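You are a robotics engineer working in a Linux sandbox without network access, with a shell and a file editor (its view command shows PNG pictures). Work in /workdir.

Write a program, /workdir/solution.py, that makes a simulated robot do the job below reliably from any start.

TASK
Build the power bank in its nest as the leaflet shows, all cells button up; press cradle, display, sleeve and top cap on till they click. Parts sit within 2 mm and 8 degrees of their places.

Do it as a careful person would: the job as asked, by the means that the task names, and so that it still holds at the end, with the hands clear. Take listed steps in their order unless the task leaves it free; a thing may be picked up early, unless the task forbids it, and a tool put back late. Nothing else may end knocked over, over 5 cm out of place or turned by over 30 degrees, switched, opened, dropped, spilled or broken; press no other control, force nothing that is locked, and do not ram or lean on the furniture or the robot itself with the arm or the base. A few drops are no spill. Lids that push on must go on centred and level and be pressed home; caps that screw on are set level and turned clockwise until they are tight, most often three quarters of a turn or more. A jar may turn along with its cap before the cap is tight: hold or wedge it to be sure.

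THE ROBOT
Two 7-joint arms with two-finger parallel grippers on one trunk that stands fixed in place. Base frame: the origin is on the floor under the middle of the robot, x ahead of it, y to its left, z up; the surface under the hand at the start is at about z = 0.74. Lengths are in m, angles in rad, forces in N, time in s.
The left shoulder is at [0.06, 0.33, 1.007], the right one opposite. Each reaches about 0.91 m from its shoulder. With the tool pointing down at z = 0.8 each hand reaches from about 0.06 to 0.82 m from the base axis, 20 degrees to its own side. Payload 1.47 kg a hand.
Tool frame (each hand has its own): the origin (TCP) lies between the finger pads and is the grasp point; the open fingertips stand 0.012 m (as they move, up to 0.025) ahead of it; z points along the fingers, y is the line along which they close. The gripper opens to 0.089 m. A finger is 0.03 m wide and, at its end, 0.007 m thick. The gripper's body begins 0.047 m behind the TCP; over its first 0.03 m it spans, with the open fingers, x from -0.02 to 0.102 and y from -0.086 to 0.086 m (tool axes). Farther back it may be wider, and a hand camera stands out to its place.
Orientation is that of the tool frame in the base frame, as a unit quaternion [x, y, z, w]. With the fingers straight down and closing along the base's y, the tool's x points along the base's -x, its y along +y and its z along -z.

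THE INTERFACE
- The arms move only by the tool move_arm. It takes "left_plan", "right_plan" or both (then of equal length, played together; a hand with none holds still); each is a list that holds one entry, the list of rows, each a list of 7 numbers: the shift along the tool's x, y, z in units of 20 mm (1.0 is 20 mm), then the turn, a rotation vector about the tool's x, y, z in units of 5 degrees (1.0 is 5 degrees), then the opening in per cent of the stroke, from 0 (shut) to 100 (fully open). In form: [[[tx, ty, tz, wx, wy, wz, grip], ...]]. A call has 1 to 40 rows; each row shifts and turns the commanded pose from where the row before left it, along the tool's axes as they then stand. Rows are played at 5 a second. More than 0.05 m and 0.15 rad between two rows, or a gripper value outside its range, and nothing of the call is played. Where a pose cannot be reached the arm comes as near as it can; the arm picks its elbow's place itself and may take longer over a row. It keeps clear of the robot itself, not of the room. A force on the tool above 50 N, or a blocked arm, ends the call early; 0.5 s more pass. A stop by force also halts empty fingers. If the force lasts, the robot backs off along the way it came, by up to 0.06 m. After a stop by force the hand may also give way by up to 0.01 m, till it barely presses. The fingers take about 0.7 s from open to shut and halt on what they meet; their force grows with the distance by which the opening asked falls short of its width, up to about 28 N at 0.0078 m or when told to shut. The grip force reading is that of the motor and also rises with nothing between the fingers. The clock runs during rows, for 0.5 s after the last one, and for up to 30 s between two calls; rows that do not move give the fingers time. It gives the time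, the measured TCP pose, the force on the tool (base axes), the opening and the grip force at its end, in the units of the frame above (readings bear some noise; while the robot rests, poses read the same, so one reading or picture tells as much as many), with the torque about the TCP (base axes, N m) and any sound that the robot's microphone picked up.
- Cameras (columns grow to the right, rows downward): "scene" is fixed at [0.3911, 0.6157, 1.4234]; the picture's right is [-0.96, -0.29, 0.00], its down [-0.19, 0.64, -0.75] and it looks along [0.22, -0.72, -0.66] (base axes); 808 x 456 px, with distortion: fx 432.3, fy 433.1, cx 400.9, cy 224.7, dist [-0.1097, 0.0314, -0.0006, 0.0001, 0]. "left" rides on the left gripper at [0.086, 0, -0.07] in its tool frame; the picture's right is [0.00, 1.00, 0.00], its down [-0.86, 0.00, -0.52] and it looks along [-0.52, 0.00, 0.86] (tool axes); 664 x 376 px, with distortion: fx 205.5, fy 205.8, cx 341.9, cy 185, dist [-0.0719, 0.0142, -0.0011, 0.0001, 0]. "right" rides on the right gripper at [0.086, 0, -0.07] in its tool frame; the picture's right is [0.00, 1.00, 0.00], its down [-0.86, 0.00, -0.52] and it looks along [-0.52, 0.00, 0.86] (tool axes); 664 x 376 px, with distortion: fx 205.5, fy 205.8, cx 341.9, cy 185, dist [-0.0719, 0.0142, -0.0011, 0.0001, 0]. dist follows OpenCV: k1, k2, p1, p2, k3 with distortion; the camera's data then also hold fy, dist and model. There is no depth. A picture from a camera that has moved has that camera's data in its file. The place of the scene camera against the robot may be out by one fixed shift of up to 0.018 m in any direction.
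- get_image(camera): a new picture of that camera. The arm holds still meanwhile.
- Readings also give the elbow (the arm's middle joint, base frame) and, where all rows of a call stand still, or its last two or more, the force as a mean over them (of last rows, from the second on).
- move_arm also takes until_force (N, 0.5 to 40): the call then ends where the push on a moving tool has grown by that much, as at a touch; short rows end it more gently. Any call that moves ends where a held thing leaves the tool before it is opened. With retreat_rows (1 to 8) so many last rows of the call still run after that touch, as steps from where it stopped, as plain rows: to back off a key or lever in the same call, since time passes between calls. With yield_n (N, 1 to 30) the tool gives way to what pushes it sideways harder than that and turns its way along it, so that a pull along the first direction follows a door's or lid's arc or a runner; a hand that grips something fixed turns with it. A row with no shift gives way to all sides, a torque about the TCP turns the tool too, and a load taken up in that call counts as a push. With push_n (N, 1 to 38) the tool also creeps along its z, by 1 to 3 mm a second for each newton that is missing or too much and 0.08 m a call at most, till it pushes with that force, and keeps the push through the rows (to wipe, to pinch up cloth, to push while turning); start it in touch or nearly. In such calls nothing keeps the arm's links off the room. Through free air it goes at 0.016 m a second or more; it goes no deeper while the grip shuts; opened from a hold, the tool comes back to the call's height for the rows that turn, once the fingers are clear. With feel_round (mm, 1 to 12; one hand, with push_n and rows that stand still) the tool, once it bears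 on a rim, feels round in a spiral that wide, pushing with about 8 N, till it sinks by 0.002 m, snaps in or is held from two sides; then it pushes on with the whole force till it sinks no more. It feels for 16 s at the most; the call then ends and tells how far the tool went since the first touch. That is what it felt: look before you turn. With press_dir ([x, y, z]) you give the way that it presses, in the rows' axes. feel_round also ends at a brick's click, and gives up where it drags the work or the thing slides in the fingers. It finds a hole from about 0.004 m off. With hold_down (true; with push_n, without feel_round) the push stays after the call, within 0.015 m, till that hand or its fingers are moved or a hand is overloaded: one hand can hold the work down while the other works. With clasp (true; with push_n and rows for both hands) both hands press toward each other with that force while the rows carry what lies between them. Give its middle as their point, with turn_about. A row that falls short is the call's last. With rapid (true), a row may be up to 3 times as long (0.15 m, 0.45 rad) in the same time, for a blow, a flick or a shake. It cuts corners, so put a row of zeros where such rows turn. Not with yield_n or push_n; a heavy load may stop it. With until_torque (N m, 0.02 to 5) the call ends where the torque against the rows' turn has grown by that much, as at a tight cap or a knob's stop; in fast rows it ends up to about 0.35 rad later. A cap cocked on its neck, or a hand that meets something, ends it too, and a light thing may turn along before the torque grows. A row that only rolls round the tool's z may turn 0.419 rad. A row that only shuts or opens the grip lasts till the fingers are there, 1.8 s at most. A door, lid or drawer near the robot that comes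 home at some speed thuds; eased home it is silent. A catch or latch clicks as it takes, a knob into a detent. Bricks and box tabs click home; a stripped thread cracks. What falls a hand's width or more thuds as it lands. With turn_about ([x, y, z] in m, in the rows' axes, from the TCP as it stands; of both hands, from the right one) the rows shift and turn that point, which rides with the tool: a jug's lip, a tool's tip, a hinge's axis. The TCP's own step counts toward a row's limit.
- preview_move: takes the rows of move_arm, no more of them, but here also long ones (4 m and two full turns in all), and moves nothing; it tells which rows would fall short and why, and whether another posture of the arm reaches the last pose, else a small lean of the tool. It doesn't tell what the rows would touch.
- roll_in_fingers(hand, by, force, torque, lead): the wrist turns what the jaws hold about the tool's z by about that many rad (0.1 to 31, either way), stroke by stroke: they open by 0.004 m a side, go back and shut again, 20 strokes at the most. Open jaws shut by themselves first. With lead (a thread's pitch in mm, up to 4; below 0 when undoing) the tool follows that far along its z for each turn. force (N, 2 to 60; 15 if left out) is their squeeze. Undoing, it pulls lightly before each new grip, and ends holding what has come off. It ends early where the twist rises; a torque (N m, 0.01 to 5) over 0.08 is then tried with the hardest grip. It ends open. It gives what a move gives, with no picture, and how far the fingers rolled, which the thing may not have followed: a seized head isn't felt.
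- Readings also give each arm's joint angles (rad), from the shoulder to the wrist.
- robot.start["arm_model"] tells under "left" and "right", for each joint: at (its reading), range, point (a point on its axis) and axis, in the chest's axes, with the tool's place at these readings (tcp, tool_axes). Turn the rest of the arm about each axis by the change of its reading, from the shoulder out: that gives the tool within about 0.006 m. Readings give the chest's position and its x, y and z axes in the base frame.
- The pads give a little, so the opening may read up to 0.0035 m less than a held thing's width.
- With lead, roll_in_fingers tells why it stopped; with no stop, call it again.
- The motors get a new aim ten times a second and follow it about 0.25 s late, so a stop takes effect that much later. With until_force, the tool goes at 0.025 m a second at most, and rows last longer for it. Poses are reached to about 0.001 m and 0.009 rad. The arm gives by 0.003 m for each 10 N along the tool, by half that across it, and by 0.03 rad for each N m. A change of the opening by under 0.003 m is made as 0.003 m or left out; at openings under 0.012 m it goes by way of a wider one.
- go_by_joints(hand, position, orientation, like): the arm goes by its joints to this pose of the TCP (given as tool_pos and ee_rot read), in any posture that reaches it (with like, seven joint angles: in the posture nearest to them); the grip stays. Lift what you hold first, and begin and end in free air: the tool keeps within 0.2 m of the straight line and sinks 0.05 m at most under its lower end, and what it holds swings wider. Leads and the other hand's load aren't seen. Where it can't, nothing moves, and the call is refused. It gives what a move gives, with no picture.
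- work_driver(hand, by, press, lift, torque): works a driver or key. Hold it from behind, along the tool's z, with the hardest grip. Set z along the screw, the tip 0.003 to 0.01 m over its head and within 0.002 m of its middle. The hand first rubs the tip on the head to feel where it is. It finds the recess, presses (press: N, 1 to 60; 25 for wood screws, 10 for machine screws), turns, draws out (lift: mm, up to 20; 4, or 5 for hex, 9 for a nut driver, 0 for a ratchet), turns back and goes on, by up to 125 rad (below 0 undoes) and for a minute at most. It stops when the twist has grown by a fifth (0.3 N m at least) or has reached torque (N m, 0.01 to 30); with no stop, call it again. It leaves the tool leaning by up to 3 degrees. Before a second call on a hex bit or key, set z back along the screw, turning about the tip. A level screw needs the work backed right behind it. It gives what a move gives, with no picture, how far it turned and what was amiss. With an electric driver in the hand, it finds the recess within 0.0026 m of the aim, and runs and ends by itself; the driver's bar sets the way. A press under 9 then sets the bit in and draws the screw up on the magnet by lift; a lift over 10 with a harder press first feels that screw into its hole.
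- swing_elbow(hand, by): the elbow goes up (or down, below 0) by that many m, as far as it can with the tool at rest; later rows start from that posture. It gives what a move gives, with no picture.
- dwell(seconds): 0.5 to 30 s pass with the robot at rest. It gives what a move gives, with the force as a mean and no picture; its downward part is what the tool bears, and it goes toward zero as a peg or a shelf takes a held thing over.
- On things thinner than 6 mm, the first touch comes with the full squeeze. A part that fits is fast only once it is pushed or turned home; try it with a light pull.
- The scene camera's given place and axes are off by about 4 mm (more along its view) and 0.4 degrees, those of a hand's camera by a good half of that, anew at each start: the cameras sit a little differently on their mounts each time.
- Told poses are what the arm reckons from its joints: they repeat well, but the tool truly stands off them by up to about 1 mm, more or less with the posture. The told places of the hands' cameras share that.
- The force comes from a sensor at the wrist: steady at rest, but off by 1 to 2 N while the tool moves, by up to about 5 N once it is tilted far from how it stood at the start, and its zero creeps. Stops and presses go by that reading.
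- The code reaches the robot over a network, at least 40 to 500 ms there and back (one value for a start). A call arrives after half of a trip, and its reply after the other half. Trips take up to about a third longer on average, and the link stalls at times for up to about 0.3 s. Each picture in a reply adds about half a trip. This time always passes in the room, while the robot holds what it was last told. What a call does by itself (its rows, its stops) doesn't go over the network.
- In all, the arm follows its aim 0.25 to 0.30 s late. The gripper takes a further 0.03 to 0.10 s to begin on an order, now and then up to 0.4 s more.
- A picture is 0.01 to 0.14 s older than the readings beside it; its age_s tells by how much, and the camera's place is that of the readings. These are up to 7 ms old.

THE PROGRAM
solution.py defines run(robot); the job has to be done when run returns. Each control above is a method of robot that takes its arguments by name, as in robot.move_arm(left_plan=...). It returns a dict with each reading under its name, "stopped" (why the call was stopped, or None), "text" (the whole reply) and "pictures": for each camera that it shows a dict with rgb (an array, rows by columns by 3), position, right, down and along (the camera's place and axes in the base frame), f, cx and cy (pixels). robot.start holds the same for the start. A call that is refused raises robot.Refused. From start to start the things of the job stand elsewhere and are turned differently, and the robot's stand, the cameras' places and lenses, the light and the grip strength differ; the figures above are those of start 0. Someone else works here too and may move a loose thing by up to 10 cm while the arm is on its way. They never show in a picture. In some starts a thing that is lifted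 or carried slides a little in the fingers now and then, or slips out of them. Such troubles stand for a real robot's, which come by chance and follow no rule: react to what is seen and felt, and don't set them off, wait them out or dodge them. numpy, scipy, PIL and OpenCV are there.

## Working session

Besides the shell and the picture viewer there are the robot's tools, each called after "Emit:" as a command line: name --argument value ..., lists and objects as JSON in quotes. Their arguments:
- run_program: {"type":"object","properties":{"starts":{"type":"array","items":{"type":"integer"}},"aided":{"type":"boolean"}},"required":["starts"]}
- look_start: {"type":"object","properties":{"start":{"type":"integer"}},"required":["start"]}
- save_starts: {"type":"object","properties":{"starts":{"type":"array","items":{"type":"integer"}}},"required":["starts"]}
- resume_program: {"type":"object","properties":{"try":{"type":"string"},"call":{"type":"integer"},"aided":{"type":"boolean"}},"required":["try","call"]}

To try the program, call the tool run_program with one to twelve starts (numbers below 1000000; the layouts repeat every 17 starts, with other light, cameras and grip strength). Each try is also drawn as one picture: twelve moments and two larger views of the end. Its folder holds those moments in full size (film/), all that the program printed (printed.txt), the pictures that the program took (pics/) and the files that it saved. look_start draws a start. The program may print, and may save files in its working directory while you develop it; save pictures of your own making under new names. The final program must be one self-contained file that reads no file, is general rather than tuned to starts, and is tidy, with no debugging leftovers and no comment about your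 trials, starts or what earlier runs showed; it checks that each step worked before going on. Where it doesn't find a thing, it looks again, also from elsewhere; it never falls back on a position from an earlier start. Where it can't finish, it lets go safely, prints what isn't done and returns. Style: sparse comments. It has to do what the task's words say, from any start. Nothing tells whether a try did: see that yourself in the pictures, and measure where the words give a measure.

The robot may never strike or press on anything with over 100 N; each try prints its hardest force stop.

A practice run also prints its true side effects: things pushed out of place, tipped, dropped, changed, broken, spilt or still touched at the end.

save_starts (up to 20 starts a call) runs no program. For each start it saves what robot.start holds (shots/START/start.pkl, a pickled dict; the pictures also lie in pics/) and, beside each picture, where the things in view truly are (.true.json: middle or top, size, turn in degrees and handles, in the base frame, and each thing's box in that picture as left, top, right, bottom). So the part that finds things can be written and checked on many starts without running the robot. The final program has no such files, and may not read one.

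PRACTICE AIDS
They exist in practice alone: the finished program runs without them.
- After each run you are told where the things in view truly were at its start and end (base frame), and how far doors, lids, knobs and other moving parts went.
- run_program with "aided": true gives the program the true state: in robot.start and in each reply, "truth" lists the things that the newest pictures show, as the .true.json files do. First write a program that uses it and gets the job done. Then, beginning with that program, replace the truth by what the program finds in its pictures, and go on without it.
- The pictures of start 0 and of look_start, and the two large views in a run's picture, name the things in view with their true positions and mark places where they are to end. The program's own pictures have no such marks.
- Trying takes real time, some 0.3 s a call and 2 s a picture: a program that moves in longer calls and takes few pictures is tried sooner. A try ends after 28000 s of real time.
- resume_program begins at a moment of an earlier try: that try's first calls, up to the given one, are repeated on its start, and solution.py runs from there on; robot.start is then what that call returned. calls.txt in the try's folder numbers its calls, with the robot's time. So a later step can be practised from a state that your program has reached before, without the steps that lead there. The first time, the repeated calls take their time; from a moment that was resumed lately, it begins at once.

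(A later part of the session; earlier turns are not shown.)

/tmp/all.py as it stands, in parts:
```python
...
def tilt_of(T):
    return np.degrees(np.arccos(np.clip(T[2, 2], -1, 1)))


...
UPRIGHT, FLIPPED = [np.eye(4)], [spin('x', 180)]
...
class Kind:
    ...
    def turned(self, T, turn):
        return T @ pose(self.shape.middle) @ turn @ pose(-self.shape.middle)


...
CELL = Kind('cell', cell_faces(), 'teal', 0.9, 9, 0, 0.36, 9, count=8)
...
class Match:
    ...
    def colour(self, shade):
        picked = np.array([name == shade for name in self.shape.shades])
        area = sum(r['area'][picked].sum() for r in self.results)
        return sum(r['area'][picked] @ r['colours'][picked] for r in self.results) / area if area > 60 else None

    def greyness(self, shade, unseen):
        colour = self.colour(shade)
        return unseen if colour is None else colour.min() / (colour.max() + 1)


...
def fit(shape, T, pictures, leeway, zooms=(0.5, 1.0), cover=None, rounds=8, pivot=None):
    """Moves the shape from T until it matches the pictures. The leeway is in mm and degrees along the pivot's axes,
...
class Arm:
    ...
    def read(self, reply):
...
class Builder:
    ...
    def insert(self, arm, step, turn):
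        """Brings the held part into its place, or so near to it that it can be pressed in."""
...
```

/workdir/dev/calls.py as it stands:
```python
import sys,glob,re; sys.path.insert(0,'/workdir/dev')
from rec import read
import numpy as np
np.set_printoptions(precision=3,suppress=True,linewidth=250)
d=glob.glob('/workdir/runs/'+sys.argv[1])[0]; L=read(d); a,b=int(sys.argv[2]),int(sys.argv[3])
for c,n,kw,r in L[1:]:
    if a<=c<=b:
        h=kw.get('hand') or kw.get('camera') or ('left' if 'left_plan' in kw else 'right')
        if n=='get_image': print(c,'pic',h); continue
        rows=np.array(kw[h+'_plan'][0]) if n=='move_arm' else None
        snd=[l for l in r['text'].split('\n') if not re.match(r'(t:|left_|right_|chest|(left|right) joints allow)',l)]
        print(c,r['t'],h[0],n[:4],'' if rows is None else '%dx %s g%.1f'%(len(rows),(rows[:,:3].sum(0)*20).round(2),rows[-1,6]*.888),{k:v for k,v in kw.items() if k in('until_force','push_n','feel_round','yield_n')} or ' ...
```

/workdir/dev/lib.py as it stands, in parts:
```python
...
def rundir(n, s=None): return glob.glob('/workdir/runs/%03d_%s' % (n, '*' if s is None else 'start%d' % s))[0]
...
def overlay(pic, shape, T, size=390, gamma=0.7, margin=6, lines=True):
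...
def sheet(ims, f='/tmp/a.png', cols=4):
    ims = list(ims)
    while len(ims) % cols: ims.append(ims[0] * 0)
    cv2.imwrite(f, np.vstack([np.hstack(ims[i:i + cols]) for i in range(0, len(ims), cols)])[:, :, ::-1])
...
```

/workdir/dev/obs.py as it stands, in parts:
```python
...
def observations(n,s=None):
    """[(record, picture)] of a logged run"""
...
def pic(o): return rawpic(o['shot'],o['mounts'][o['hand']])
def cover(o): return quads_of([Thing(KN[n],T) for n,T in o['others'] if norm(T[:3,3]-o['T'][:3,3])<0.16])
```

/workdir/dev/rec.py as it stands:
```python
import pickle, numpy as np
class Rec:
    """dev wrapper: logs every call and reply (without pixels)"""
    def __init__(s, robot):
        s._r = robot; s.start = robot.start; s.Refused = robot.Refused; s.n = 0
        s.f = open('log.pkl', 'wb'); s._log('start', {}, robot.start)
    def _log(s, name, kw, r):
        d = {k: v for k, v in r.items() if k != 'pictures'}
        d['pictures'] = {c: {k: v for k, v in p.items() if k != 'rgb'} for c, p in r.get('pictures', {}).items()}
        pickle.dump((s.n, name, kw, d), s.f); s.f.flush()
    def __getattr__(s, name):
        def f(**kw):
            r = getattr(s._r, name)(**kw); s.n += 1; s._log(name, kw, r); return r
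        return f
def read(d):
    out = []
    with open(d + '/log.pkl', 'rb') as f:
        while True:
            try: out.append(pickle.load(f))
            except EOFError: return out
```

```bash
cd /workdir; cat dev/lib.py | head -60; ls runs/032_start71 runs/032_start71/pics | head -40 | tr '\n' ' '; cat src/d_vision.py
```

```text
import glob, json, sys, time, pickle, os
os.environ.setdefault('OPENBLAS_NUM_THREADS', '1')
for _f in sorted(glob.glob('/workdir/src/*.py')): exec(compile(open(_f).read(), _f, 'exec'))
def log(*a, quiet=False):
    if not quiet or os.environ.get('V'): print(*a)
np.set_printoptions(precision=3, suppress=True, linewidth=220)
cv2.setNumThreads(1)
from rec import read
def told(p):
    U, _, Vt = np.linalg.svd(np.array([p['right'], p['down'], p['along']]).T)
    return pose(p['position'], U @ Vt)
def rundir(n, s=None): return glob.glob('/workdir/runs/%03d_%s' % (n, '*' if s is None else 'start%d' % s))[0]
def shots(n, s=None):
    """[(call, hand, data, tool pose, reply)] of a logged run"""
    d = rundir(n, s); L = read(d); fs = [f for f in sorted(glob.glob(d + '/pics/*.png'), key=lambda f: int(os.path.basename(f).split('_')[0]))]
    k = sum(1 for x in L if x[1] == 'get_image'); fs = fs[len(fs) - k:]
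    out = []; last = L[0][3]
    for c, name, kw, r in L:
        if 'left_tool_pos' in r: last = r
        if name == 'get_image':
            h = kw['camera']; p = dict(r['pictures'][h]); p['file'] = fs[len(out)]; p['rgb'] = cv2.imread(p['file'])[:, :, ::-1]
            out.append((c, h, p, pose(last[h + '_tool_pos'], Rotation.from_quat(last[h + '_ee_rot']).as_matrix()) if h != 'scene' else None, last))
    return out
def six(T): return np.r_[T[:3, 3] * 1e3, np.degrees(rotvec(T))].round(2)
def overlay(pic, shape, T, size=390, gamma=0.7, margin=6, lines=True):
    w = Window(pic, shape, T, 1.0, margin); z = size / max(w.width, w.height)
    w = Window(pic, shape, T, z, int(margin * z))
    im = (255 * (w.image.clip(0, 255) / 255) ** (gamma / GAMMA)).astype(np.uint8)
    idx, _ = rasterize(apply(w.view @ T, shape.quads), w.focal, w.cx - .5, w.cy - .5, w.width, w.height)
    g = np.r_[shape.group, -1][idx]; e = np.zeros(g.shape, bool); e[:, :-1] |= g[:, 1:] != g[:, :-1]; e[:-1] |= g[1:] != g[:-1]
    if lines: im[e] = 0.4 * im[e] + 0.6 * np.array([255, 0, 255])
    out = np.zeros((size, size, 3), np.uint8); im = im[:size, :size]; out[:im.shape[0], :im.shape[1]] = im
    return out
def sheet(ims, f='/tmp/a.png', cols=4):
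    ims = list(ims)
    while len(ims) % cols: ims.append(ims[0] * 0)
    cv2.imwrite(f, np.vstack([np.hstack(ims[i:i + cols]) for i in range(0, len(ims), cols)])[:, :, ::-1])
def tune(fn, obs, names, iters=6, leeway=(3, 3, 3, 3, 3, 3), fixed={}):
    """fit the dimensions of fn jointly with one pose per picture"""
    import inspect
    P = {k: v.default for k, v in inspect.signature(fn).parameters.items()}; P.update(fixed)
    obs = [[p, T, T] for p, T in obs]
    for it in range(iters):
        sh = Shape(fn(**P)); n = len(sh.shades)
        alts = [[Shape(fn(**{**P, k: P[k] + s * 0.2})) for s in (-1, 1)] for k in names]
        H = np.eye(len(names)) * 3.0; g = np.zeros(len(names)); sc = []
        for o in obs:
            m = fit(sh, o[1], [o[0]], leeway, zooms=(0.5, 1.0) if it == 0 else (1.0,)); o[1] = T = m.T; sc.append(m.score)
            w = Window(o[0], sh, T); r = w.compare(sh, T, False)
            share = w.coverage(w.render(sh, T)[0], n + 2); body = share[..., :n].sum(2) > .5
            around = (w.valid & ~grow(body, 2)).astype(np.float32)[..., None] + 1e-4
            ground = blur(w.image * around, 2.) / blur(around, 2.); used = w.valid & grow(body, 5); gate = used[..., None].astype(np.float32)
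            gain = ((blur(w.image.mean(2), 1.5)[used, None].clip(0) + 1.5) / 255) ** (1 / GAMMA - 1) / GAMMA
            def res(s, T):
                a = blur(w.coverage(w.render(s, T)[0], n + 2), .6); d = (w.image - a[..., :n] @ (255 * (r['colours'] / 255) ** GAMMA) - a[..., n:n + 1] * ground) * gate
                return ((blur(d, .6) - .85 * blur(d, 2.5))[used] * gain).ravel()
            r0 = res(sh, T); wt = 1 / (1 + r0 ** 2 / (9 * np.median(r0 ** 2) + 30))
            J = [(res(b, T) - res(a, T)) / 0.4 for a, b in alts]
            for i in range(6):
                d = np.eye(6)[i] * (0.2e-3 if i < 3 else np.radians(.4))
runs/032_start71: calls.txt dev.txt film film.png first.pkl log.pkl obs.pkl pics printed.txt quiet.txt solution.py state102.pkl state117.pkl state160.pkl state182.pkl state199.pkl state216.pkl state265.pkl state309.pkl state326.pkl state389.pkl state42.pkl state420.pkl state451.pkl state59.pkl state85.pkl  runs/032_start71/pics: 000_left.json 000_left.png 000_right.json 000_right.png 000_scene.json 000_scene.png 006_left.json 006_left.png 009_left.json 009_left.png 013_left.json 

# ---------------------------------------------------------------- matching shapes to pictures

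GAMMA = 2.2
FINE = 3  # rendered samples along a pixel's side
VIVID = (2 * np.eye(3) - 1 / 3).astype(np.float32)  # hue counts twice as much as brightness


def blur(image, sigma):
    return cv2.GaussianBlur(image, (0, 0), sigma).reshape(image.shape)


def grow(mask, pixels):
    return cv2.dilate(mask.astype(np.uint8), cv2.getStructuringElement(cv2.MORPH_ELLIPSE, (2 * pixels + 1,) * 2)) > 0


def rasterize(quads, focal, cx, cy, width, height):
    """Index of the nearest quad (or -1) and its inverse depth per pixel; quads are in the camera's frame."""
    normal = np.cross(quads[:, 2] - quads[:, 0], quads[:, 3] - quads[:, 1])
    offset = (normal * quads[:, 0]).sum(1)
    shown = np.flatnonzero((offset < -1e-13) & (quads[:, :, 2].min(1) > 0.01))
    quads, plane = quads[shown], normal[shown] / offset[shown, None]
    u = quads[..., 0] / quads[..., 2] * focal + cx
    v = quads[..., 1] / quads[..., 2] * focal + cy
    top = np.ceil(v.min(1)).clip(0, height).astype(int)
    count = np.ceil(v.max(1)).clip(0, height).astype(int) - top
    face = np.repeat(np.arange(len(shown)), count)
    row = np.arange(count.sum()) + np.repeat(top - np.cumsum(count) + count, count)
    u0, v0, u1, v1 = u[face], v[face], np.roll(u, 1, 1)[face], np.roll(v, 1, 1)[face]
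    cut = (v0 <= row[:, None]) != (v1 <= row[:, None])
    x = u0 + (row[:, None] - v0) * (u1 - u0) / np.where(cut, v1 - v0, 1)
    left = np.ceil(np.where(cut, x, np.inf).min(1).clip(0, width)).astype(int)
    length = (np.ceil(np.where(cut, x, -np.inf).max(1).clip(0, width)).astype(int) - left).clip(0)
    plane = plane[face] * 2.0 ** 30
    slope = (plane[:, 0] / focal).astype(np.int64) << 16
    first = (plane[:, 0] * (left - cx) / focal + plane[:, 1] * (row - cy) / focal + plane[:, 2]).astype(np.int64)
    start = np.cumsum(length) - length
    run = np.arange(length.sum())
    keys = np.repeat((first << 16) + shown[face] + 1 - slope * start, length) + np.repeat(slope, length) * run
    nearest = np.zeros(width * height, np.int64)
    np.maximum.at(nearest, run + np.repeat(row * width + left - start, length), keys)
    nearest = nearest.reshape(height, width)
    return (nearest & 0xFFFF).astype(np.int32) - 1, nearest.astype(np.float32) * 2.0 ** -46


def hand_quads(tool, opening):
    return apply(tool, Shape(finger_faces(opening) + linkage_faces(opening)).quads)


class Picture:
    """A hand camera's picture; `frame` is the camera's pose and `hand` the gripper's faces in the room."""

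    def __init__(self, data, tool, mount, opening):
        self.light = 255 * (np.asarray(data['rgb'], np.float32) / 255) ** GAMMA
        self.focal = np.array([data['f'], data.get('fy', data['f'])])
        self.centre = np.array([data['cx'], data['cy']]) - 0.5
        self.dist = data.get('dist', np.zeros(5))
        self.tool, self.frame, self.opening = tool, tool @ mount, opening
        self.hand = hand_quads(tool, opening)

    def pixels(self, rays):
        depth = np.maximum(rays[..., 2], 1e-6)
        x, y = rays[..., 0] / depth, rays[..., 1] / depth
        k1, k2, p1, p2, k3 = self.dist
        r2 = np.minimum(x * x + y * y, 20)
        gain = 1 + r2 * (k1 + r2 * (k2 + r2 * k3))
        bent = np.stack([x * gain + 2 * p1 * x * y + p2 * (r2 + 2 * x * x),
                         y * gain + 2 * p2 * x * y + p1 * (r2 + 2 * y * y)], -1)
        return np.where(r2[..., None] < 20, bent * self.focal + self.centre, -9).astype(np.float32)

    def sample(self, rays, image):
        """Colours along these rays of the camera's frame, and which of them lie in the picture."""
        pixels = self.pixels(rays)
        inside = cv2.remap(np.ones(image.shape[:2], np.uint8), pixels, None, cv2.INTER_NEAREST) > 0
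        return cv2.remap(image, pixels, None, cv2.INTER_CUBIC, borderMode=cv2.BORDER_REPLICATE), inside


class Window:
    """An undistorted cut-out of a picture around a shape."""

    def __init__(self, picture, shape, T, zoom=1.0, margin=10, cover=None):
        corners = apply(inv(picture.frame) @ T, shape.corners)
        ahead = unit(corners.mean(0))
        across = unit(np.cross([0.12, 1, 0], ahead))
        self.turn = pose(R=np.array([across, np.cross(ahead, across), ahead]).T)
        self.picture = picture
        self.focal = picture.focal[0] * zoom / max(ahead[2], 0.6)
        corners = corners @ self.turn[:3, :3]
        spots = (corners[:, :2] / np.maximum(corners[:, 2:], 0.01)).clip(-1.2, 1.2) * self.focal
        self.cx, self.cy = margin - spots.min(0)
        self.width, self.height = (np.ptp(spots, axis=0) + 2 * margin + 1).astype(int)
        x, y = np.meshgrid(np.arange(self.width) - self.cx, np.arange(self.height) - self.cy)
        rays = np.dstack([x, y, np.full(x.shape, self.focal)]) @ self.turn[:3, :3].T
        source = picture.light if zoom >= 1 else blur(picture.light, 0.55 * np.sqrt(zoom ** -2 - 1))
        self.image, self.valid = picture.sample(rays, source)
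        self.view = inv(picture.frame @ self.turn)
        self.cover = self.draw(picture.hand if cover is None else np.concatenate([picture.hand, cover]), 1)[1]

    def draw(self, quads, fine):
        return rasterize(apply(self.view, quads), self.focal * fine, (self.cx + 0.5) * fine - 0.5,
                         (self.cy + 0.5) * fine - 0.5, self.width * fine, self.height * fine)

    def render(self, shape, T):
        """Shade of each fine sample (the last is the background), its inverse depth, and the pixels in plain view."""
        index, near = self.draw(apply(T, shape.quads), FINE)
        body = near[FINE // 2::FINE, FINE // 2::FINE]
        body = np.where(body > 0, body, cv2.dilate(np.ascontiguousarray(body), np.ones((13, 13))))
        hidden = self.cover > body * (1 + 1.5 * MM * body)
        return np.r_[shape.group, len(shape.shades)].astype(np.int32)[index], near, self.valid & ~grow(hidden, 2)

    def coverage(self, shade, n):
        cell = (np.arange(self.height * FINE) // FINE)[:, None] * self.width + np.arange(self.width * FINE) // FINE
        share = np.bincount((cell * n + shade).ravel(), minlength=self.width * self.height * n)
        return share.reshape(self.height, self.width, n).astype(np.float32) / FINE ** 2

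    def sensitivity(self, shade, near, paint, M):
        """Change of the rendered colours with each of the six motions of the shape at M."""
        size = self.width * self.height
        change = np.zeros((6, 3, size), np.float32)
        for axis, (dy, dx) in enumerate(((0, 1), (1, 0))):
            y, x = np.nonzero(shade[:shade.shape[0] - dy, :shade.shape[1] - dx] != shade[dy:, dx:])
            keep = np.maximum(shade[y, x], shade[y + dy, x + dx]) < len(paint)
            y, x = y[keep], x[keep]
            row, column = y // FINE, x // FINE
            jump = (paint[shade[y, x], row, column] - paint[shade[y + dy, x + dx], row, column]) / FINE
            close = np.maximum(near[y, x], near[y + dy, x + dx])
            ray = np.c_[(x / FINE - self.cx) / self.focal, (y / FINE - self.cy) / self.focal, np.ones(len(x))]
            pull = (np.eye(3)[axis] - np.outer(ray[:, axis], UP)) * (self.focal * close)[:, None] @ M[:3, :3]
            flow = np.c_[pull, np.cross(apply(inv(M), ray / close[:, None]), pull)]
            for i, c in itertools.product(range(6), range(3)):
                change[i, c] += np.bincount(row * self.width + column, flow[:, i] * jump[:, c], size)
        return np.ascontiguousarray(change.reshape(18, self.height, self.width).transpose(1, 2, 0))

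    def compare(self, shape, T, sheen=True):
        """Paints the shape at T in the colours that suit best; tells how well that fits and how to move it."""
        n = len(shape.shades)
        shade, near, clear = self.render(shape, T)
        share = self.coverage(shade, n + 1)
        body = share[..., n] < 0.5
        used = clear & grow(body, 5)
        area = share[clear][:, :n].sum(0)
        if (body & clear).sum() < 10:
            return None
        image = self.image @ VIVID
        present = np.flatnonzero(share[..., :n].any((0, 1)))
        soft = blur(np.ascontiguousarray(share[..., np.r_[present, n]]), 0.6)
        paint = np.zeros((n + 1, self.height, self.width, 3), np.float32)
        around = (clear & ~grow(body, 2)).astype(np.float32)[..., None] + 1e-4
        paint[n] = blur(image * around, 2.0) / blur(around, 2.0)
        goal = image - soft[..., -1:] * paint[n]
        for k in np.flatnonzero(area[present] > 150) if sheen else ():
            inside = clear & ~grow(share[..., present[k]] < 0.99, 1)
            if inside.sum() > 60:
                gate = inside.astype(np.float32)[..., None]
                paint[present[k]] = blur((image - image[inside].mean(0)) * gate, 4.0) / (blur(gate, 4.0) + 0.02)
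                goal -= soft[..., k:k + 1] * paint[present[k]]
        gate = used.astype(np.float32)[..., None]
        balance = 0.85 * blur(gate, 0.6) / (blur(gate, 2.5) + 1e-4)
        gain = ((blur(self.image.mean(2), 1.5)[used, None].clip(0) + 1.5) / 255) ** (1 / GAMMA - 1) / GAMMA

        def edges(layers):
            layers = layers * gate
            return (blur(layers, 0.6) - balance * blur(layers, 2.5))[used] * gain

        basis, goal = edges(soft[..., :-1]), edges(goal)
        weight, misfit = np.ones((len(goal), 1), np.float32), np.zeros(used.shape, np.float32)
        for _ in range(2):
            gram = basis.T @ (basis * weight) + 0.002 * np.eye(len(present))
            tints = np.linalg.solve(gram, basis.T @ (goal * weight) + 0.002 * image[body & clear].mean(0))
            residual = goal - basis @ tints.astype(np.float32)
            misfit[used] = (residual ** 2).sum(1)
            local = blur(misfit, 2.0)[used]
            weight = (1 / (1 + local / (6 * np.median(local) + 18)))[:, None].astype(np.float32)
        paint[present] += tints[:, None, None].astype(np.float32)
        change = edges(blur(self.sensitivity(shade, near, paint, self.view @ T), 0.6)).reshape(-1, 6, 3)
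        gram = basis.T @ (basis * weight) + 0.002 * np.eye(len(present))
        hessian, gradient = np.zeros((6, 6)), np.zeros(6)
        for c in range(3):
            part = change[..., c] - basis @ np.linalg.solve(gram, basis.T @ (change[..., c] * weight))
            hessian += part.T @ (part * weight)
            gradient += (part * weight).T @ residual[:, c]
        variance = 100 * ((weight * residual ** 2).sum() / weight.sum() + 1)
        colours = np.zeros((n, 3))
        colours[present] = 255 * ((tints @ inv(VIVID)).clip(0) / 255) ** (1 / GAMMA)
        plain = (edges(image - image[used].mean(0)) ** 2).sum(1)
        rim = (clear & body & grow(~body, 1))[used]
        inner = (clear & ~grow(~body, 1)).astype(np.float32)[..., None] + 1e-4
        step = np.linalg.norm((blur(image * inner, 1.2) / blur(inner, 1.2) - paint[n])[used] * gain, axis=1)
        return dict(outline=step[rim], colours=colours, area=area, hessian=hessian / variance, gradient=gradient / variance,
                    left=np.sqrt(misfit[used] + 4).sum(), whole=np.sqrt(plain + 4).sum())


class Match:
    """A shape's pose in some pictures, with the share of their edges that it explains."""

    def __init__(self, shape, T, results):
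        self.shape, self.T, self.results = shape, T, results
        self.score = 1 - sum(r['left'] for r in results) / sum(r['whole'] for r in results) if results else 0.0
        self.contrast = np.percentile(np.concatenate([[0]] + [r['outline'] for r in results]), 20)
        # Only a cell's button end is grey.
        self.score -= 0.08 * (self.greyness('ring', 1) < 0.7 or self.greyness('foot', 0) > 0.7)

    def colour(self, shade):
        picked = np.array([name == shade for name in self.shape.shades])
        area = sum(r['area'][picked].sum() for r in self.results)
        return sum(r['area'][picked] @ r['colours'][picked] for r in self.results) / area if area > 60 else None

    def greyness(self, shade, unseen):
        colour = self.colour(shade)
        return unseen if colour is None else colour.min() / (colour.max() + 1)


def best_of(matches):
    return max(matches, key=lambda match: match.score)


def fit(shape, T, pictures, leeway, zooms=(0.5, 1.0), cover=None, rounds=8, pivot=None):
    """Moves the shape from T until it matches the pictures. The leeway is in mm and degrees along the pivot's axes,
    or else along the room's axes at the shape's middle."""
    M = inv(pose(apply(T, shape.middle)) if pivot is None else pivot) @ T
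    lever = np.block([[M[:3, :3], np.cross(M[:3, 3], M[:3, :3].T).T], [np.zeros((3, 3)), M[:3, :3]]])
    lever /= (np.maximum(leeway, 1e-3) * UNITS)[:, None]
    stiffness, start, results = lever.T @ lever, T, []
    reach = norm(shape.high - shape.low) / 2
    for zoom in zooms:
        windows = [Window(picture, shape, T, zoom, cover=cover) for picture in pictures]
        before = np.zeros(6)
        for _ in range(rounds):
            results = [r for r in (window.compare(shape, T, zoom >= 1) for window in windows) if r]
            if not results:
                break
            away = inv(start) @ T
            hessian = sum(r['hessian'] for r in results) + stiffness
            step = np.linalg.solve(hessian, sum(r['gradient'] for r in results)
                                   - stiffness @ np.r_[away[:3, 3], rotvec(away)])
            same_way = step @ hessian @ before > 0.5 * np.sqrt((step @ hessian @ step) * (before @ hessian @ before))
            T, before = T @ twist(step * (1.8 if same_way else 1.0)), step
            if norm(step[:3]) + reach * norm(step[3:]) < 0.04 * MM / zoom ** 3:
                break
    return Match(shape, T, results)
```

```bash
cd /workdir; cat dev/obs.py; cat dev/truth.py | head -20; grep -n "def cell_faces" -A8 src/c_parts.py; grep -n "CELL =" src/c_parts.py; grep -n "LOOK_ALIKES" -A3 src/c_parts.py
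```

```text
import sys; sys.path.insert(0,'/workdir/dev')
from lib import *
KN={k.name:k for k in (*KINDS,BASE)}
def observations(n,s=None):
    """[(record, picture)] of a logged run"""
    d=rundir(n,s); S={x[0]:x for x in shots(n,s)}; out=[]
    with open(d+'/obs.pkl','rb') as f:
        while True:
            try: o=pickle.load(f)
            except EOFError: break
            if o['call'] in S and o['who']!='calibrate':
                x=S[o['call']]; o['hand']=x[1]; o['shot']=x; out.append(o)
    return out
def pic(o): return rawpic(o['shot'],o['mounts'][o['hand']])
def cover(o): return quads_of([Thing(KN[n],T) for n,T in o['others'] if norm(T[:3,3]-o['T'][:3,3])<0.16])
import sys,glob; sys.path.insert(0,'/workdir/dev')
from rec import read
L=read(glob.glob('/workdir/runs/%03d_start%s'%(int(sys.argv[1]),sys.argv[2]))[0]); last=None
for c,n,kw,r in L:
    if n=='get_image' and int(sys.argv[3])<=c<=int(sys.argv[4]):
        x=[(t['name'].split()[-1],t['centre'],t['yaw'],t['tilt'],t['foot_top_z']) for t in r.get('truth',[]) if any(k in t['name'] for k in sys.argv[5:])]
        if x!=last: print(c,*x)
        last=x
43:def cell_faces():
44-    side, end = circle(0, 0, 9, 20), circle(0, 0, 8.4, 20)
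45-    return (lid(end[::-1], 0, 'foot') + band(end, 0, side, 0.5, 'wrap') + band(side, 0.5, side, 63.7, 'wrap')
46-            + band(side, 63.7, end, 64.2, 'shoulder') + lid(end, 64.2, 'shoulder')
47-            + lid(circle(0, 0, 7.1, 20), 64.22, 'ring') + prism(circle(0, 0, 3.6, 12), 64.2, 65.3, 'pole', facets=1))
48-
49-
50-def spacer_faces():
51-    faces = grille(41.3, 20.9, [(x, y, 9.7, 9.7) for x, y in SITES], 0, 8, 'rib', 'bay', 'spacer')
145:CELL = Kind('cell', cell_faces(), 'teal', 0.9, 9, 0, 0.36, 9, count=8)
155:LOOK_ALIKES = {CELL: FLIPPED, SPACER: FLIPPED, BOARD: [spin('z', 180)], SLEEVE: [spin('y', 90)], CAP: HALF_TURNS}
156-KINDS = (NEST, RACK, CELL, BOARD, BAR, BUTTON, SPACER, PLATE, CRADLE, SLEEVE, CAP, DISPLAY)
```

```bash
cd /workdir; cat > /tmp/v.py <<'E'
import sys; sys.path.insert(0,'/workdir/dev')
from obs import *
ims=[]; seen=set()
for o in observations(32,71):
    if o['call'] in (331,333,343,345,349,356,361,363) and o['kind']=='cell' and o['call'] not in seen:
        seen.add(o['call']); p=pic(o); ims.append(overlay(p,CELL.shape,o['T'],240,lines=False))
        for T in (o['T'],CELL.turned(o['T'],FLIPPED[0])):
            m=fit(CELL.shape,T,[p],(1,1,1,1,1,1),cover=cover(o)); print(o['call'],o['who'],round(m.score,3),m.colour('ring'),m.colour('foot'),m.colour('pole'))
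sheet(ims)
E
python3 /tmp/v.py; python3 dev/truth.py 32 71 361 361 cell | tr ')' '\n' | head
```

```text
331 sight 0.601 None None None
331 sight 0.602 None None None
333 pick 0.519 [37.166 63.248 48.019] None None
333 pick 0.598 None [39.652 68.752 53.418] None
343 hand_over 0.475 [ 51.812 111.574  91.984] None None
343 hand_over 0.573 None [ 55.119 111.146  92.485] None
345 hand_over 0.619 [42.03  93.603 76.893] None None
345 hand_over 0.701 None [40.072 90.742 74.565] None
349 hand_over 0.608 [27.135 40.685 34.425] None [29.346 43.389 36.976]
349 hand_over 0.691 None [28.202 41.466 35.212] None
356 check_load 0.538 [20.075 30.731 25.145] None [23.434 33.436 27.831]
356 check_load 0.621 None [19.167 31.119 25.103] None
361 inspect 0.567 [ 45.    102.351  84.78 ] None None
361 inspect 0.649 None [ 47.732 102.551  85.4  ] None
363 inspect 0.539 [ 82.666 143.546 126.15 ] None [ 80.699 142.719 125.028]
363 inspect 0.636 None [ 83.924 145.551 128.032] None
361 ('cell', [0.56, -0.004, 0.791], -30.0, 0, [0.759, 0.824]
 ('cell', [0.58, -0.004, 0.791], -86.0, 0, [0.759, 0.824]
 ('cell', [0.58, -0.044, 0.791], -67.0, 180, [0.759, 0.824]
 ('cell', [0.581, -0.313, 0.755], 0.0, 90, [0.743, 0.767]
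 ('cell', [0.56, -0.024, 0.791], 157.0, 0, [0.759, 0.824]
 ('cell', [0.58, -0.024, 0.791], 106.0, 0, [0.759, 0.824]
 ('cell', [0.56, -0.044, 0.791], 164.0, 0, [0.759, 0.824]
 ('cell', [0.581, -0.42, 0.749], 177.0, 90, [0.737, 0.761]
 ('spacer', [0.65, 0.095, 0.756], -90.0, 0, [0.746, 0.766]
 ('cradle', [0.57, -0.034, 0.77], -90.0, 0, [0.756, 0.784]
```

View /tmp/a.png

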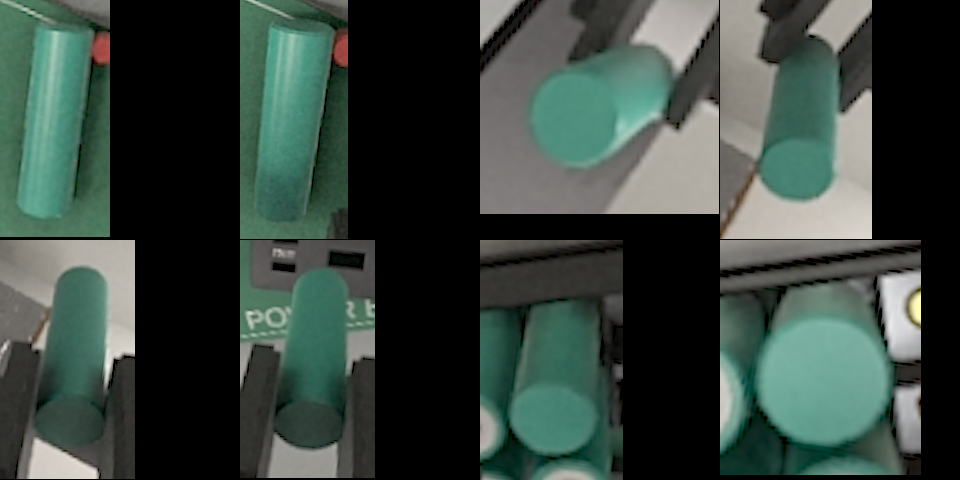

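```bash
cd /workdir; cat > /tmp/v.py <<'E'
import sys; sys.path.insert(0,'/workdir/dev')
from obs import *
R=collections.defaultdict(list)
for d in sorted(glob.glob('/workdir/runs/03[12]_*')):
  n,s=int(d.split('/')[-1][:3]),int(d.split('start')[-1])
  for o in observations(n,s):
    if o['kind']=='cell' and o['who'] in ('sight','pick','hand_over','inspect') and (tilt_of(o['T'])>10 or o['who']=='hand_over' or o['call']%4==0):
        m=fit(CELL.shape,o['T'],[pic(o)],(1,1,1,1,1,1),cover=cover(o),zooms=(1.0,),rounds=1)
        for sh in ('ring','foot'):
            g=m.greyness(sh,None)
            if g is not None: R[o['who'],sh].append((round(float(g),2),s,o['call'],round(float(m.score),2)))
for k,v in R.items():
    v.sort(); print(k,len(v),v[:7],'...',v[len(v)//2][0],'...',v[-3:])
E
python3 /tmp/v.py; W=230 python3 dev/calls.py 032_start75 1 520 | grep -B2 -A1 blocked | cut -c1-260 | head -40
```

```text
('inspect', 'ring') 51 [(0.49, 71, 392, 0.68), (0.49, 71, 456, 0.69), (0.85, 75, 192, 0.51), (0.86, 58, 144, 0.49), (0.86, 79, 120, 0.67), (0.86, 79, 156, 0.74), (0.86, 79, 232, 0.73)] ... 0.91 ... [(0.95, 62, 212, 0.75), (0.95, 77, 148, 0.61), (0.96, 51, 140, 0.64)]
('pick', 'ring') 57 [(0.58, 71, 333, 0.51), (0.83, 58, 148, 0.41), (0.83, 80, 180, 0.54), (0.84, 64, 328, 0.55), (0.84, 64, 384, 0.53), (0.84, 80, 120, 0.49), (0.84, 80, 200, 0.53)] ... 0.89 ... [(0.95, 58, 204, 0.53), (0.95, 77, 308, 0.69), (0.96, 55, 244, 0.64)]
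('sight', 'ring') 49 [(0.42, 55, 144, 0.34), (0.46, 64, 200, 0.37), (0.86, 80, 219, 0.59), (0.87, 64, 364, 0.79), (0.88, 63, 84, 0.64), (0.88, 63, 124, 0.66), (0.88, 79, 252, 0.71)] ... 0.92 ... [(0.96, 66, 204, 0.8), (0.96, 77, 168, 0.83), (0.97, 62, 164, 0.83)]
('hand_over', 'ring') 15 [(0.29, 55, 166, 0.4), (0.46, 71, 343, 0.46), (0.47, 71, 345, 0.61), (0.53, 55, 168, 0.35), (0.67, 71, 349, 0.6), (0.85, 64, 400, 0.62), (0.89, 64, 394, 0.56)] ... 0.89 ... [(0.92, 54, 236, 0.59), (0.92, 66, 320, 0.64), (0.93, 54, 232, 0.57)]
('sight', 'foot') 2 [(0.34, 55, 148, 0.54), (0.37, 55, 153, 0.49)] ... 0.37 ... [(0.34, 55, 148, 0.54), (0.37, 55, 153, 0.49)]
('pick', 'foot') 2 [(0.35, 55, 155, 0.5), (0.41, 55, 155, 0.46)] ... 0.41 ... [(0.35, 55, 155, 0.5), (0.41, 55, 155, 0.46)]
1 2.1 r go_b   [ 477.6 -237.5  997.4] [-0.1, -0.1, 0.1] w88.8  the right forearm leant on something, up to 28 N | stops so far: 1 | stopped (right hand): the arm was blocked (forearm on something outside); the commanded pose is now the measured one
2 3.4 r go_b   [ 468.5 -253.3 1003.5] [0.2, 0.1, 0.0] w88.8  the right forearm leant on something, up to 29 N | stops so far: 2 | stopped (right hand): the arm was blocked; the commanded pose is now the measured one
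3 5.2 r go_b   [ 466.  -253.3 1006.5] [-0.2, 0.2, 0.1] w88.8  the right forearm leant on something, up to 44 N | hardest press of base, trunk or arm so far: 43 N | stops so far: 3 | stopped (right hand): the arm was blocked; the commanded pose is now the measu
4 6.5 r go_b   [ 456.9 -269.  1012.7] [-0.1, 0.1, 0.1] w88.8  the right forearm leant on something, up to 32 N | hardest press of base, trunk or arm so far: 43 N | stops so far: 4 | stopped (right hand): the arm was blocked; the commanded pose is now the measu
5 8.4 r go_b   [ 451.7 -273.4 1016. ] [-0.2, -0.2, 0.0] w88.8  the right forearm leant on something, up to 49 N | hardest press of base, trunk or arm so far: 43 N | stops so far: 5 | stopped (right hand): the arm was blocked (forearm on something outside); the
6 11.1 r go_b   [ 269.3 -419.8 1020.3] [-0.2, -0.1, 0.4] w88.8  hardest press of base, trunk or arm so far: 43 N | stops so far: 5
```

```bash
cd /workdir; W=10 python3 dev/calls.py 032_start75 1 7 j | cut -c1-200; python3 - <<'E'
import sys; sys.path.insert(0,'/workdir/dev')
from obs import *
L=read(rundir(32,75)); r=L[0][3]
for k in r:
    if k.startswith('right'): print(k,r[k])
for x in L[1:7]: print(x[3]['right_elbow'], x[2].get('position'), x[2].get('like'))
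a=cv2.imread(rundir(32,75)+'/pics/000_scene.png'); print(sorted(os.listdir(rundir(32,75)+'/film'))[:4])
b=cv2.imread(sorted(glob.glob(rundir(32,75)+'/film/*'))[0]); print(b.shape)
ims=[]
for o in observations(31,55):
    if o['call'] in (166,168): ims.append(overlay(pic(o),CELL.shape,o['T'],228,margin=20))
b=cv2.resize(b,(int(b.shape[1]*456/b.shape[0]),456))
cv2.imwrite('/tmp/a.png',np.hstack([b,np.vstack(ims[:2])[:,:,::-1]]))
E
```

```text
1 2.1 r go_b   [ 477.6 -237.5  997.4] [-0.1, -0.1, 0.1] w88.8 [  94.3  -35.2  -68.2  120.4  -31.8   75.5 -135.8] the right 
2 3.4 r go_b   [ 468.5 -253.3 1003.5] [0.2, 0.1, 0.0] w88.8 [  88.2  -36.1  -64.5  122.   -30.4   75.9 -133.9] the right 
3 5.2 r go_b   [ 466.  -253.3 1006.5] [-0.2, 0.2, 0.1] w88.8 [  85.4  -34.1  -62.7  122.4  -28.    75.1 -135.1] the right 
4 6.5 r go_b   [ 456.9 -269.  1012.7] [-0.1, 0.1, 0.1] w88.8 [  79.1  -35.2  -58.9  124.   -26.5   75.5 -133.1] the right 
5 8.4 r go_b   [ 451.7 -273.4 1016. ] [-0.2, -0.2, 0.0] w88.8 [  74.1  -33.4  -55.7  124.8  -23.9   74.8 -133.9] the right 
6 11.1 r go_b   [ 269.3 -419.8 1020.3] [-0.2, -0.1, 0.4] w88.8 [ -22.4  -51.5   -0.6  148.2   -0.5   83.4 -102.7] hardest pr
7 12.0 r move 1x [0. 0. 0.] g88.8  [ 269.6 -419.8 1020.4] [0.2, -0.1, 0.3] w88.8 [ -22.3  -51.4   -0.6  148.2   -0.5   83.4 -102.8] hardest pr
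right_tool_pos [0.4885, -0.216, 0.985]
right_ee_rot [-0.001, 1.0, 0.0, 0.001]
right_contact_force [0.0, 0.0, 0.0]
right_ft_torque [0.0, 0.0, 0.0]
right_opening 0.0888
right_grip_force 0.0
right_joint angles [1.834, -0.656, -1.295, 2.056, -0.648, 1.346, -2.37]
right_elbow [0.153, -0.478, 1.2481]
[0.1201, -0.4792, 1.2581] [0.27, -0.42, 1.02] [-0.4051923155594003, -0.898620654204824, 0.0, 2.5888541370822944, -7.400653827273678e-05, 1.4514139487518294, -1.8013109739251156]
[0.1021, -0.4859, 1.2571] [0.27, -0.42, 1.02] [-0.4051923155594003, -0.898620654204824, 0.0, 2.5888541370822944, -7.400653827273678e-05, 1.4514139487518294, -1.8013109739251156]
[0.0949, -0.4781, 1.2629] [0.27, -0.42, 1.02] [-0.4051923155594003, -0.898620654204824, 0.0, 2.5888541370822944, -7.400653827273678e-05, 1.4514139487518294, -1.8013109739251156]
[0.076, -0.4828, 1.262] [0.27, -0.42, 1.02] [-0.4051923155594003, -0.898620654204824, 0.0, 2.5888541370822944, -7.400653827273678e-05, 1.4514139487518294, -1.8013109739251156]
[0.0638, -0.473, 1.2679] [0.27, -0.42, 1.02] [-0.4051923155594003, -0.898620654204824, 0.0, 2.5888541370822944, -7.400653827273678e-05, 1.4514139487518294, -1.8013109739251156]
[-0.122, -0.2559, 1.2309] [0.27, -0.42, 1.02] [-0.4051923155594003, -0.898620654204824, 0.0, 2.5888541370822944, -7.400653827273678e-05, 1.4514139487518294, -1.8013109739251156]
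['00_0s.png', '01_35s.png', '02_75s.png', '03_116s.png']
(400, 640, 3)
```

View /tmp/a.png

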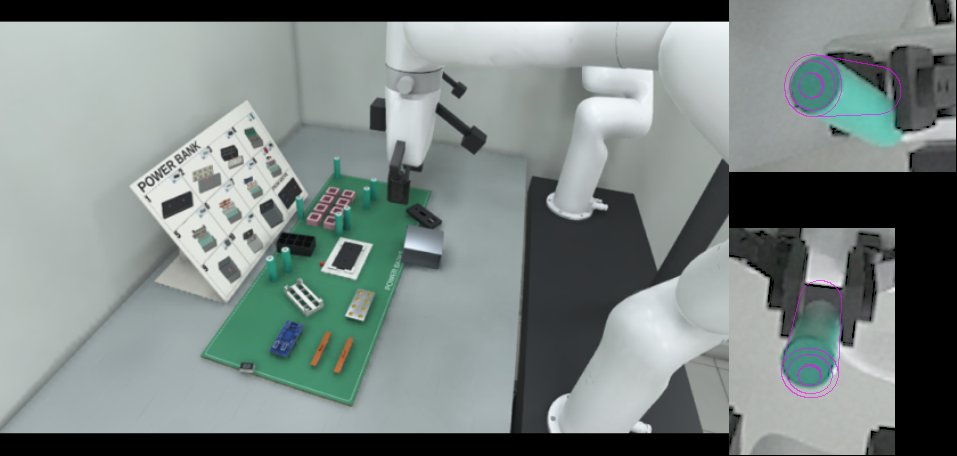

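```bash
cd /workdir; python3 - <<'E'
import sys,glob,re; sys.path.insert(0,'/workdir/dev')
from rec import read
import collections, numpy as np
C=collections.Counter(); el=[]
for d in sorted(glob.glob('/workdir/runs/0[123]*')):
    try: L=read(d)
    except Exception: continue
    for c,n,kw,r in L[1:]:
        for l in r.get('text','').split('\n'):
            if 'leant' in l: print(d[-12:],c,l)
            if not re.match(r'(t:|left_|right_|chest|(left|right) joints allow)',l): C[re.sub(r'[-\d.]+','#',l)[:90]]+=1
    if 'right_elbow' in L[0][3] and L[0][3]['t']==0: el.append((int(d.split('start')[-1]),L[0][3]['right_elbow'][1],min(x[3]['right_elbow'][1] for x in L[2:] if 'right_elbow' in x[3]),min(x[3]['right_tool_pos'][1] for x in L[2:] if 'right_elbow' in x[3])))
for k,v in C.most_common(40): print(v,k)
print([e for e in el if e[0]%17 in (6,7)])
E
```

```text
/032_start75 1 the right forearm leant on something, up to 28 N
/032_start75 2 the right forearm leant on something, up to 29 N
/032_start75 3 the right forearm leant on something, up to 44 N
/032_start75 4 the right forearm leant on something, up to 32 N
/032_start75 5 the right forearm leant on something, up to 49 N
9174 taken
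683 stops so far: #
617 stopped in row # (left hand): the force on the tool changed by as much as was asked; the c
395 hardest press of base, trunk or arm so far: # N
371 stops so far: #, the hardest at # N
239 the left tool went since the first touch: [#, #, #]
235 stopped in row # (right hand): the force on the tool changed by as much as was asked; the 
169 heard: snap
115 heard: thud
97 the right tool went since the first touch: [#, #, #]
45 stopped in row # (right hand): it sank and bears again, or is held from two sides; the com
45 stopped in row # (left hand): it sank and bears again, or is held from two sides; the comm
20 stopped in row # (right hand): the held thing left the tool; the commanded pose is now the
14 stopped in row # (left hand): the held thing left the tool; the commanded pose is now the 
8 stopped (left hand): the held thing left the tool; the commanded pose is now the measured 
7 left hand out of reach, approached as far as the arm can: row # (row #: joint # at its end
7 right hand out of reach, approached as far as the arm can: row # (row #: the arm would mee
5 stopped in row # (left hand): the force on the tool passed its limit at # N (the readings 
5 left hand out of reach, approached as far as the arm can: row # (row #: the arm is stretch
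5 the right forearm leant on something, up to # N
4 right hand out of reach, approached as far as the arm can: row # (row #: the arm is stretc
4 stopped (right hand): the held thing left the tool; the commanded pose is now the measured
4 stopped in row # (right hand): the arm was blocked; the commanded pose is now the measured
4 every row is in reach
3 stopped (right hand): the arm was blocked; the commanded pose is now the measured one
2 stopped (right hand): the arm was blocked (forearm on something outside); the commanded po
1 stopped in row # (right hand): the force on the tool passed its limit at # N (the readings
1 left hand out of reach, approached as far as the arm can: row # (row #: the arm would meet
1 heard: pop
1 heard: thud, thud, thud
[(6, -0.457, -0.335, -0.3305), (6, -0.457, -0.3371, -0.3306), (7, -0.403, -0.3371, -0.3311), (6, -0.457, -0.336, -0.3305), (23, -0.3309, -0.368, -0.3801), (24, -0.4018, -0.3449, -0.3306), (40, -0.337, -0.368, -0.4204), (41, -0.3969, -0.3679, -0.4205), (58, -0.4249, -0.3559, -0.4209), (74, -0.4512, -0.337, -0.4204), (75, -0.478, -0.4859, -0.4203)]
```

```bash
cd /workdir; sed -n 1,156p src/c_parts.py
```

```text
# ---------------------------------------------------------------- the parts, in mm

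PITCH = 20.4
SITES = [((i - 1.5) * PITCH, (j - 0.5) * PITCH) for i in range(4) for j in range(2)]
CORNERS = list(itertools.product((-1, 1), repeat=2))


def base_faces():
    faces = prism(oblong(0, 0, 43.8, 23.5), 3.5, 9.8, 'base')
    for x in (-PITCH, PITCH):
        faces += prism(circle(x, 0, 1.5, 8), 9.8, 12.5, 'pin', facets=1)
    return faces


def nest_faces():
    faces = prism(oblong(0, 0, 61.6, 41.7), 0, 3.5, 'nest') + base_faces()
    for i, j in CORNERS:
        faces += block(i * 44.2, i * 49.9, j * 9.8, j * 29.6, 3.5, 8.3, 'stop')
        faces += block(i * 30.3, i * 44.2, j * 23.9, j * 29.6, 3.5, 8.3, 'stop')
    return faces


def rack_faces():
    tube = grille(14.8, 14.8, [(0, 0, 10, 10)], 0, 20.1, 'rack', 'well')
    return [face for i in range(4) for j in range(2) for face in moved(tube, (i - 1.5) * 41.5, (j - 0.5) * 45.5)]


def plate_faces():
    faces = prism(oblong(0, 0, 39.5, 19.2), 0, 1.55, 'plate')
    for x, y in SITES:
        faces += prism(circle(x, y, 4.37), 1.55, 3.5, 'pad', facets=1)
    for x in (-PITCH, PITCH):
        faces += lid(circle(x, 0, 1.7, 10), 1.57, 'eye')
    return faces


def cradle_faces():
    return grille(41.45, 21.1, [(x, y, 9.56, 9.56) for x, y in SITES], 0, 28, 'cradle', 'pocket')


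def cell_faces():
    side, end = circle(0, 0, 9, 20), circle(0, 0, 8.4, 20)
    return (lid(end[::-1], 0, 'foot') + band(end, 0, side, 0.5, 'wrap') + band(side, 0.5, side, 63.7, 'wrap')
            + band(side, 63.7, end, 64.2, 'shoulder') + lid(end, 64.2, 'shoulder')
            + lid(circle(0, 0, 7.1, 20), 64.22, 'ring') + prism(circle(0, 0, 3.6, 12), 64.2, 65.3, 'pole', facets=1))


def spacer_faces():
    faces = grille(41.3, 20.9, [(x, y, 9.7, 9.7) for x, y in SITES], 0, 8, 'rib', 'bay', 'spacer')
    faces += grille(41.3, 20.9, [(0, y, 39.8, 5.7) for y in (-PITCH / 2, PITCH / 2)], 8, 10.4, 'spacer', 'spacer')
    for i, j in CORNERS:
        faces += block(i * 39.3, i * 41.3, j * 12, j * 20.9, 10.4, 19.7, 'spacer')
        faces += block(i * 32.5, i * 39.3, j * 18.75, j * 20.9, 10.4, 19.7, 'spacer')
        faces += block(i * 33.5, i * 39.3, j * 16.1, j * 18.75, 10.4, 16.7, 'ledge')
    return faces


def bar_faces():
    return prism(oblong(0, 0, 39, 4.95), 0, 1.15, 'bar') + prism(oblong(0, 0, 6.9, 1.1), 1.15, 7.6, 'bar')


def board_faces():
    faces = prism(oblong(0, 0, 38.7, 18.35), 0, 1.6, 'border') + lid(oblong(0, 0, 38.2, 17.85), 1.62, 'board')
    for y in (-8, 8):
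        faces += prism(oblong(-26, y, 7.05, 3.35), 1.6, 11.8, 'port') + lid(oblong(-26, y, 6.55, 2.85), 11.82, 'mouth')
    for x, half_x, half_y in ((6, 12.35, 7.3), (28.9, 4.87, 4.87)):
        faces += grille(half_x + 1.15, half_y + 1.15, [(0, 0, half_x, half_y)], 1.6, 4.1, 'socket', 'socket', x=x)
    return faces


def display_faces():
    faces = prism(oblong(0, 0, 12, 6.9), 0, 9.5, 'screen', 'case')
    for i, j in CORNERS:
        faces += band(circle(i * 3.5, j * 2, 2.75, 10), 9.52, circle(i * 3.5, j * 2, 1.4, 10), 9.52, 'digit')
    return faces


def button_faces():
    return prism(circle(0, 0, 4.25), 0, 10.1, 'button', facets=1)


def sleeve_faces():
    return grille(43.65, 23.2, [(0, 0, 42.15, 21.7)], 0, 82, 'rim', 'lining', 'sleeve')


def cap_faces():
    holes = [(-26.2, -7.85, 6.5, 2.8), (-26.2, 7.85, 6.5, 2.8), (6.2, 0, 9.9, 4.75), (29.2, 0, 3.6, 3.6)]
    outline, hole = oblong(0, 0, 43.55, 23.3), circle(29.2, 0, 3.6)
    faces = grille(43.55, 23.3, holes, 11.3, 12.95, 'cap', 'window') + walls(outline, 4, 11.3, 'cap')
    faces += band(circle(29.2, 0, 5.4), 12.95, hole, 12.95, 'cap') + walls(hole[::-1], 11.3, 12.95, 'window')
    faces += grille(41.95, 21.7, [(0, 0, 40.75, 20.5)], 0, 11.3, 'lip', 'lip')
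    faces += band(oblong(0, 0, 41.95, 21.7), 4, outline, 4, 'lip') + lid(oblong(-26.2, 0, 6.5, 2.2), 12.97, 'print')
    for i, hole in enumerate(holes):
        faces += lid(oblong(*hole), 11.3, f'view{i}')
    return faces


def finger_faces(opening):
    tip, y = tip_ahead(opening) / MM - 0.9, opening / 2 / MM
    layers = ((bevelled(tip - 37.7, tip - 0.3, 14.7, 1.7), 0, 1.5), (bevelled(tip - 38, tip, 16.1, 1.7), 1.5, 6.9),
              (bevelled(tip - 48, tip - 7.8, 7.8, 3), 6.9, 14))
    return [(np.roll(corners, -1, 1), shade) for side in (-1, 1) for outline, y0, y1 in layers
            for corners, shade in prism(outline, *sorted((side * (y + y0), side * (y + y1))), 'finger')]


def linkage_faces(opening):
    tip, y = tip_ahead(opening) / MM, opening / 2 / MM
    link = [(y + 4, tip - 38), (y + 1, tip - 46), (13, -76), (50, -76), (y + 42, tip - 64), (y + 17, tip - 38)]
    return block(-22, 22, -48, 48, -90, -47, 'body') + [
        (np.roll(corners, 1, 1), shade) for side in (-1, 1)
        for corners, shade in prism([(side * a, b) for a, b in link[::side]], -15, 15.5, 'link')]


def leaflet_faces():
    return [(apply(spin('y', 28), corners), shade) for corners, shade in block(0, 2, -225, 225, 0, 300, 'page')]


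UPRIGHT, FLIPPED = [np.eye(4)], [spin('x', 180)]
ON_SIDE, ON_END = [spin('x', 90), spin('x', -90)], [spin('y', 90), spin('y', -90)]
HALF_TURNS = [spin(axis, 180) for axis in 'xyz']
TUMBLES = (UPRIGHT, ON_SIDE, FLIPPED, ON_END)


class Kind:
    """A sort of thing. `tone` covers `share` of it from above, its outline is sharpest `level` mm up, `period` is
    the turn that leaves it looking the same, `good` the score that tells it from others and `contrast` the least
    step in colour round its outline."""

    def __init__(self, name, faces, tone='', share=1, level=0, period=180, good=1, contrast=1, rests=(UPRIGHT,), count=1):
        self.name, self.shape, self.tone, self.share, self.level = name, Shape(faces), tone, share, level * MM
        self.period, self.good, self.contrast, self.rests, self.count = period, good, contrast, rests, count
        self.size = self.shape.high - self.shape.low

    def turned(self, T, turn):
        return T @ pose(self.shape.middle) @ turn @ pose(-self.shape.middle)


BASE, LEAFLET = Kind('base', base_faces()), Kind('leaflet', leaflet_faces())
NEST = Kind('nest', nest_faces(), 'grey', 0.9, 3.5, 180, 0.6)
RACK = Kind('rack', rack_faces(), 'pink', 0.4, 20, 180, 0.6)
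PLATE = Kind('contact plate', plate_faces(), 'pale', 0.7, 7, 180, 0.55, 25)
CRADLE = Kind('cradle', cradle_faces(), 'black', 0.75, 28, 180, 0.5, 5, (UPRIGHT, ON_SIDE[:1], ON_END[:1]))
CELL = Kind('cell', cell_faces(), 'teal', 0.9, 9, 0, 0.36, 9, count=8)
SPACER = Kind('spacer', spacer_faces(), 'pale', 0.5, 10, 180, 0.6, 20, TUMBLES)
BAR = Kind('contact bar', bar_faces(), 'warm', 0.8, 7, 180, 0.55, 30, count=2)
BOARD = Kind('charging board', board_faces(), 'blue', 0.7, 7, 360, 0.4, 25)
DISPLAY = Kind('display', display_faces(), 'grey', 0.8, 10, 180, 0.35, 24, TUMBLES)
BUTTON = Kind('button', button_faces(), 'red', 0.6, 8, 0, 0.5, 35, (UPRIGHT, ON_SIDE[:1]))
SLEEVE = Kind('sleeve', sleeve_faces(), 'grey', 0.9, 82, 180, 0.5, 7, (ON_SIDE[:1], UPRIGHT, ON_END[:1]))
CAP = Kind('top cap', cap_faces(), 'dark', 0.8, 13, 360, 0.45, 20, TUMBLES[:3])
STANDS = {kind: Kind('stand', prism(oblong(0, 0, *kind.size[:2] / MM * 0.35), -STAND / MM, 0, 'stand'))
          for kind in (PLATE, BAR, BOARD)}
LOOK_ALIKES = {CELL: FLIPPED, SPACER: FLIPPED, BOARD: [spin('z', 180)], SLEEVE: [spin('y', 90)], CAP: HALF_TURNS}
KINDS = (NEST, RACK, CELL, BOARD, BAR, BUTTON, SPACER, PLATE, CRADLE, SLEEVE, CAP, DISPLAY)
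```

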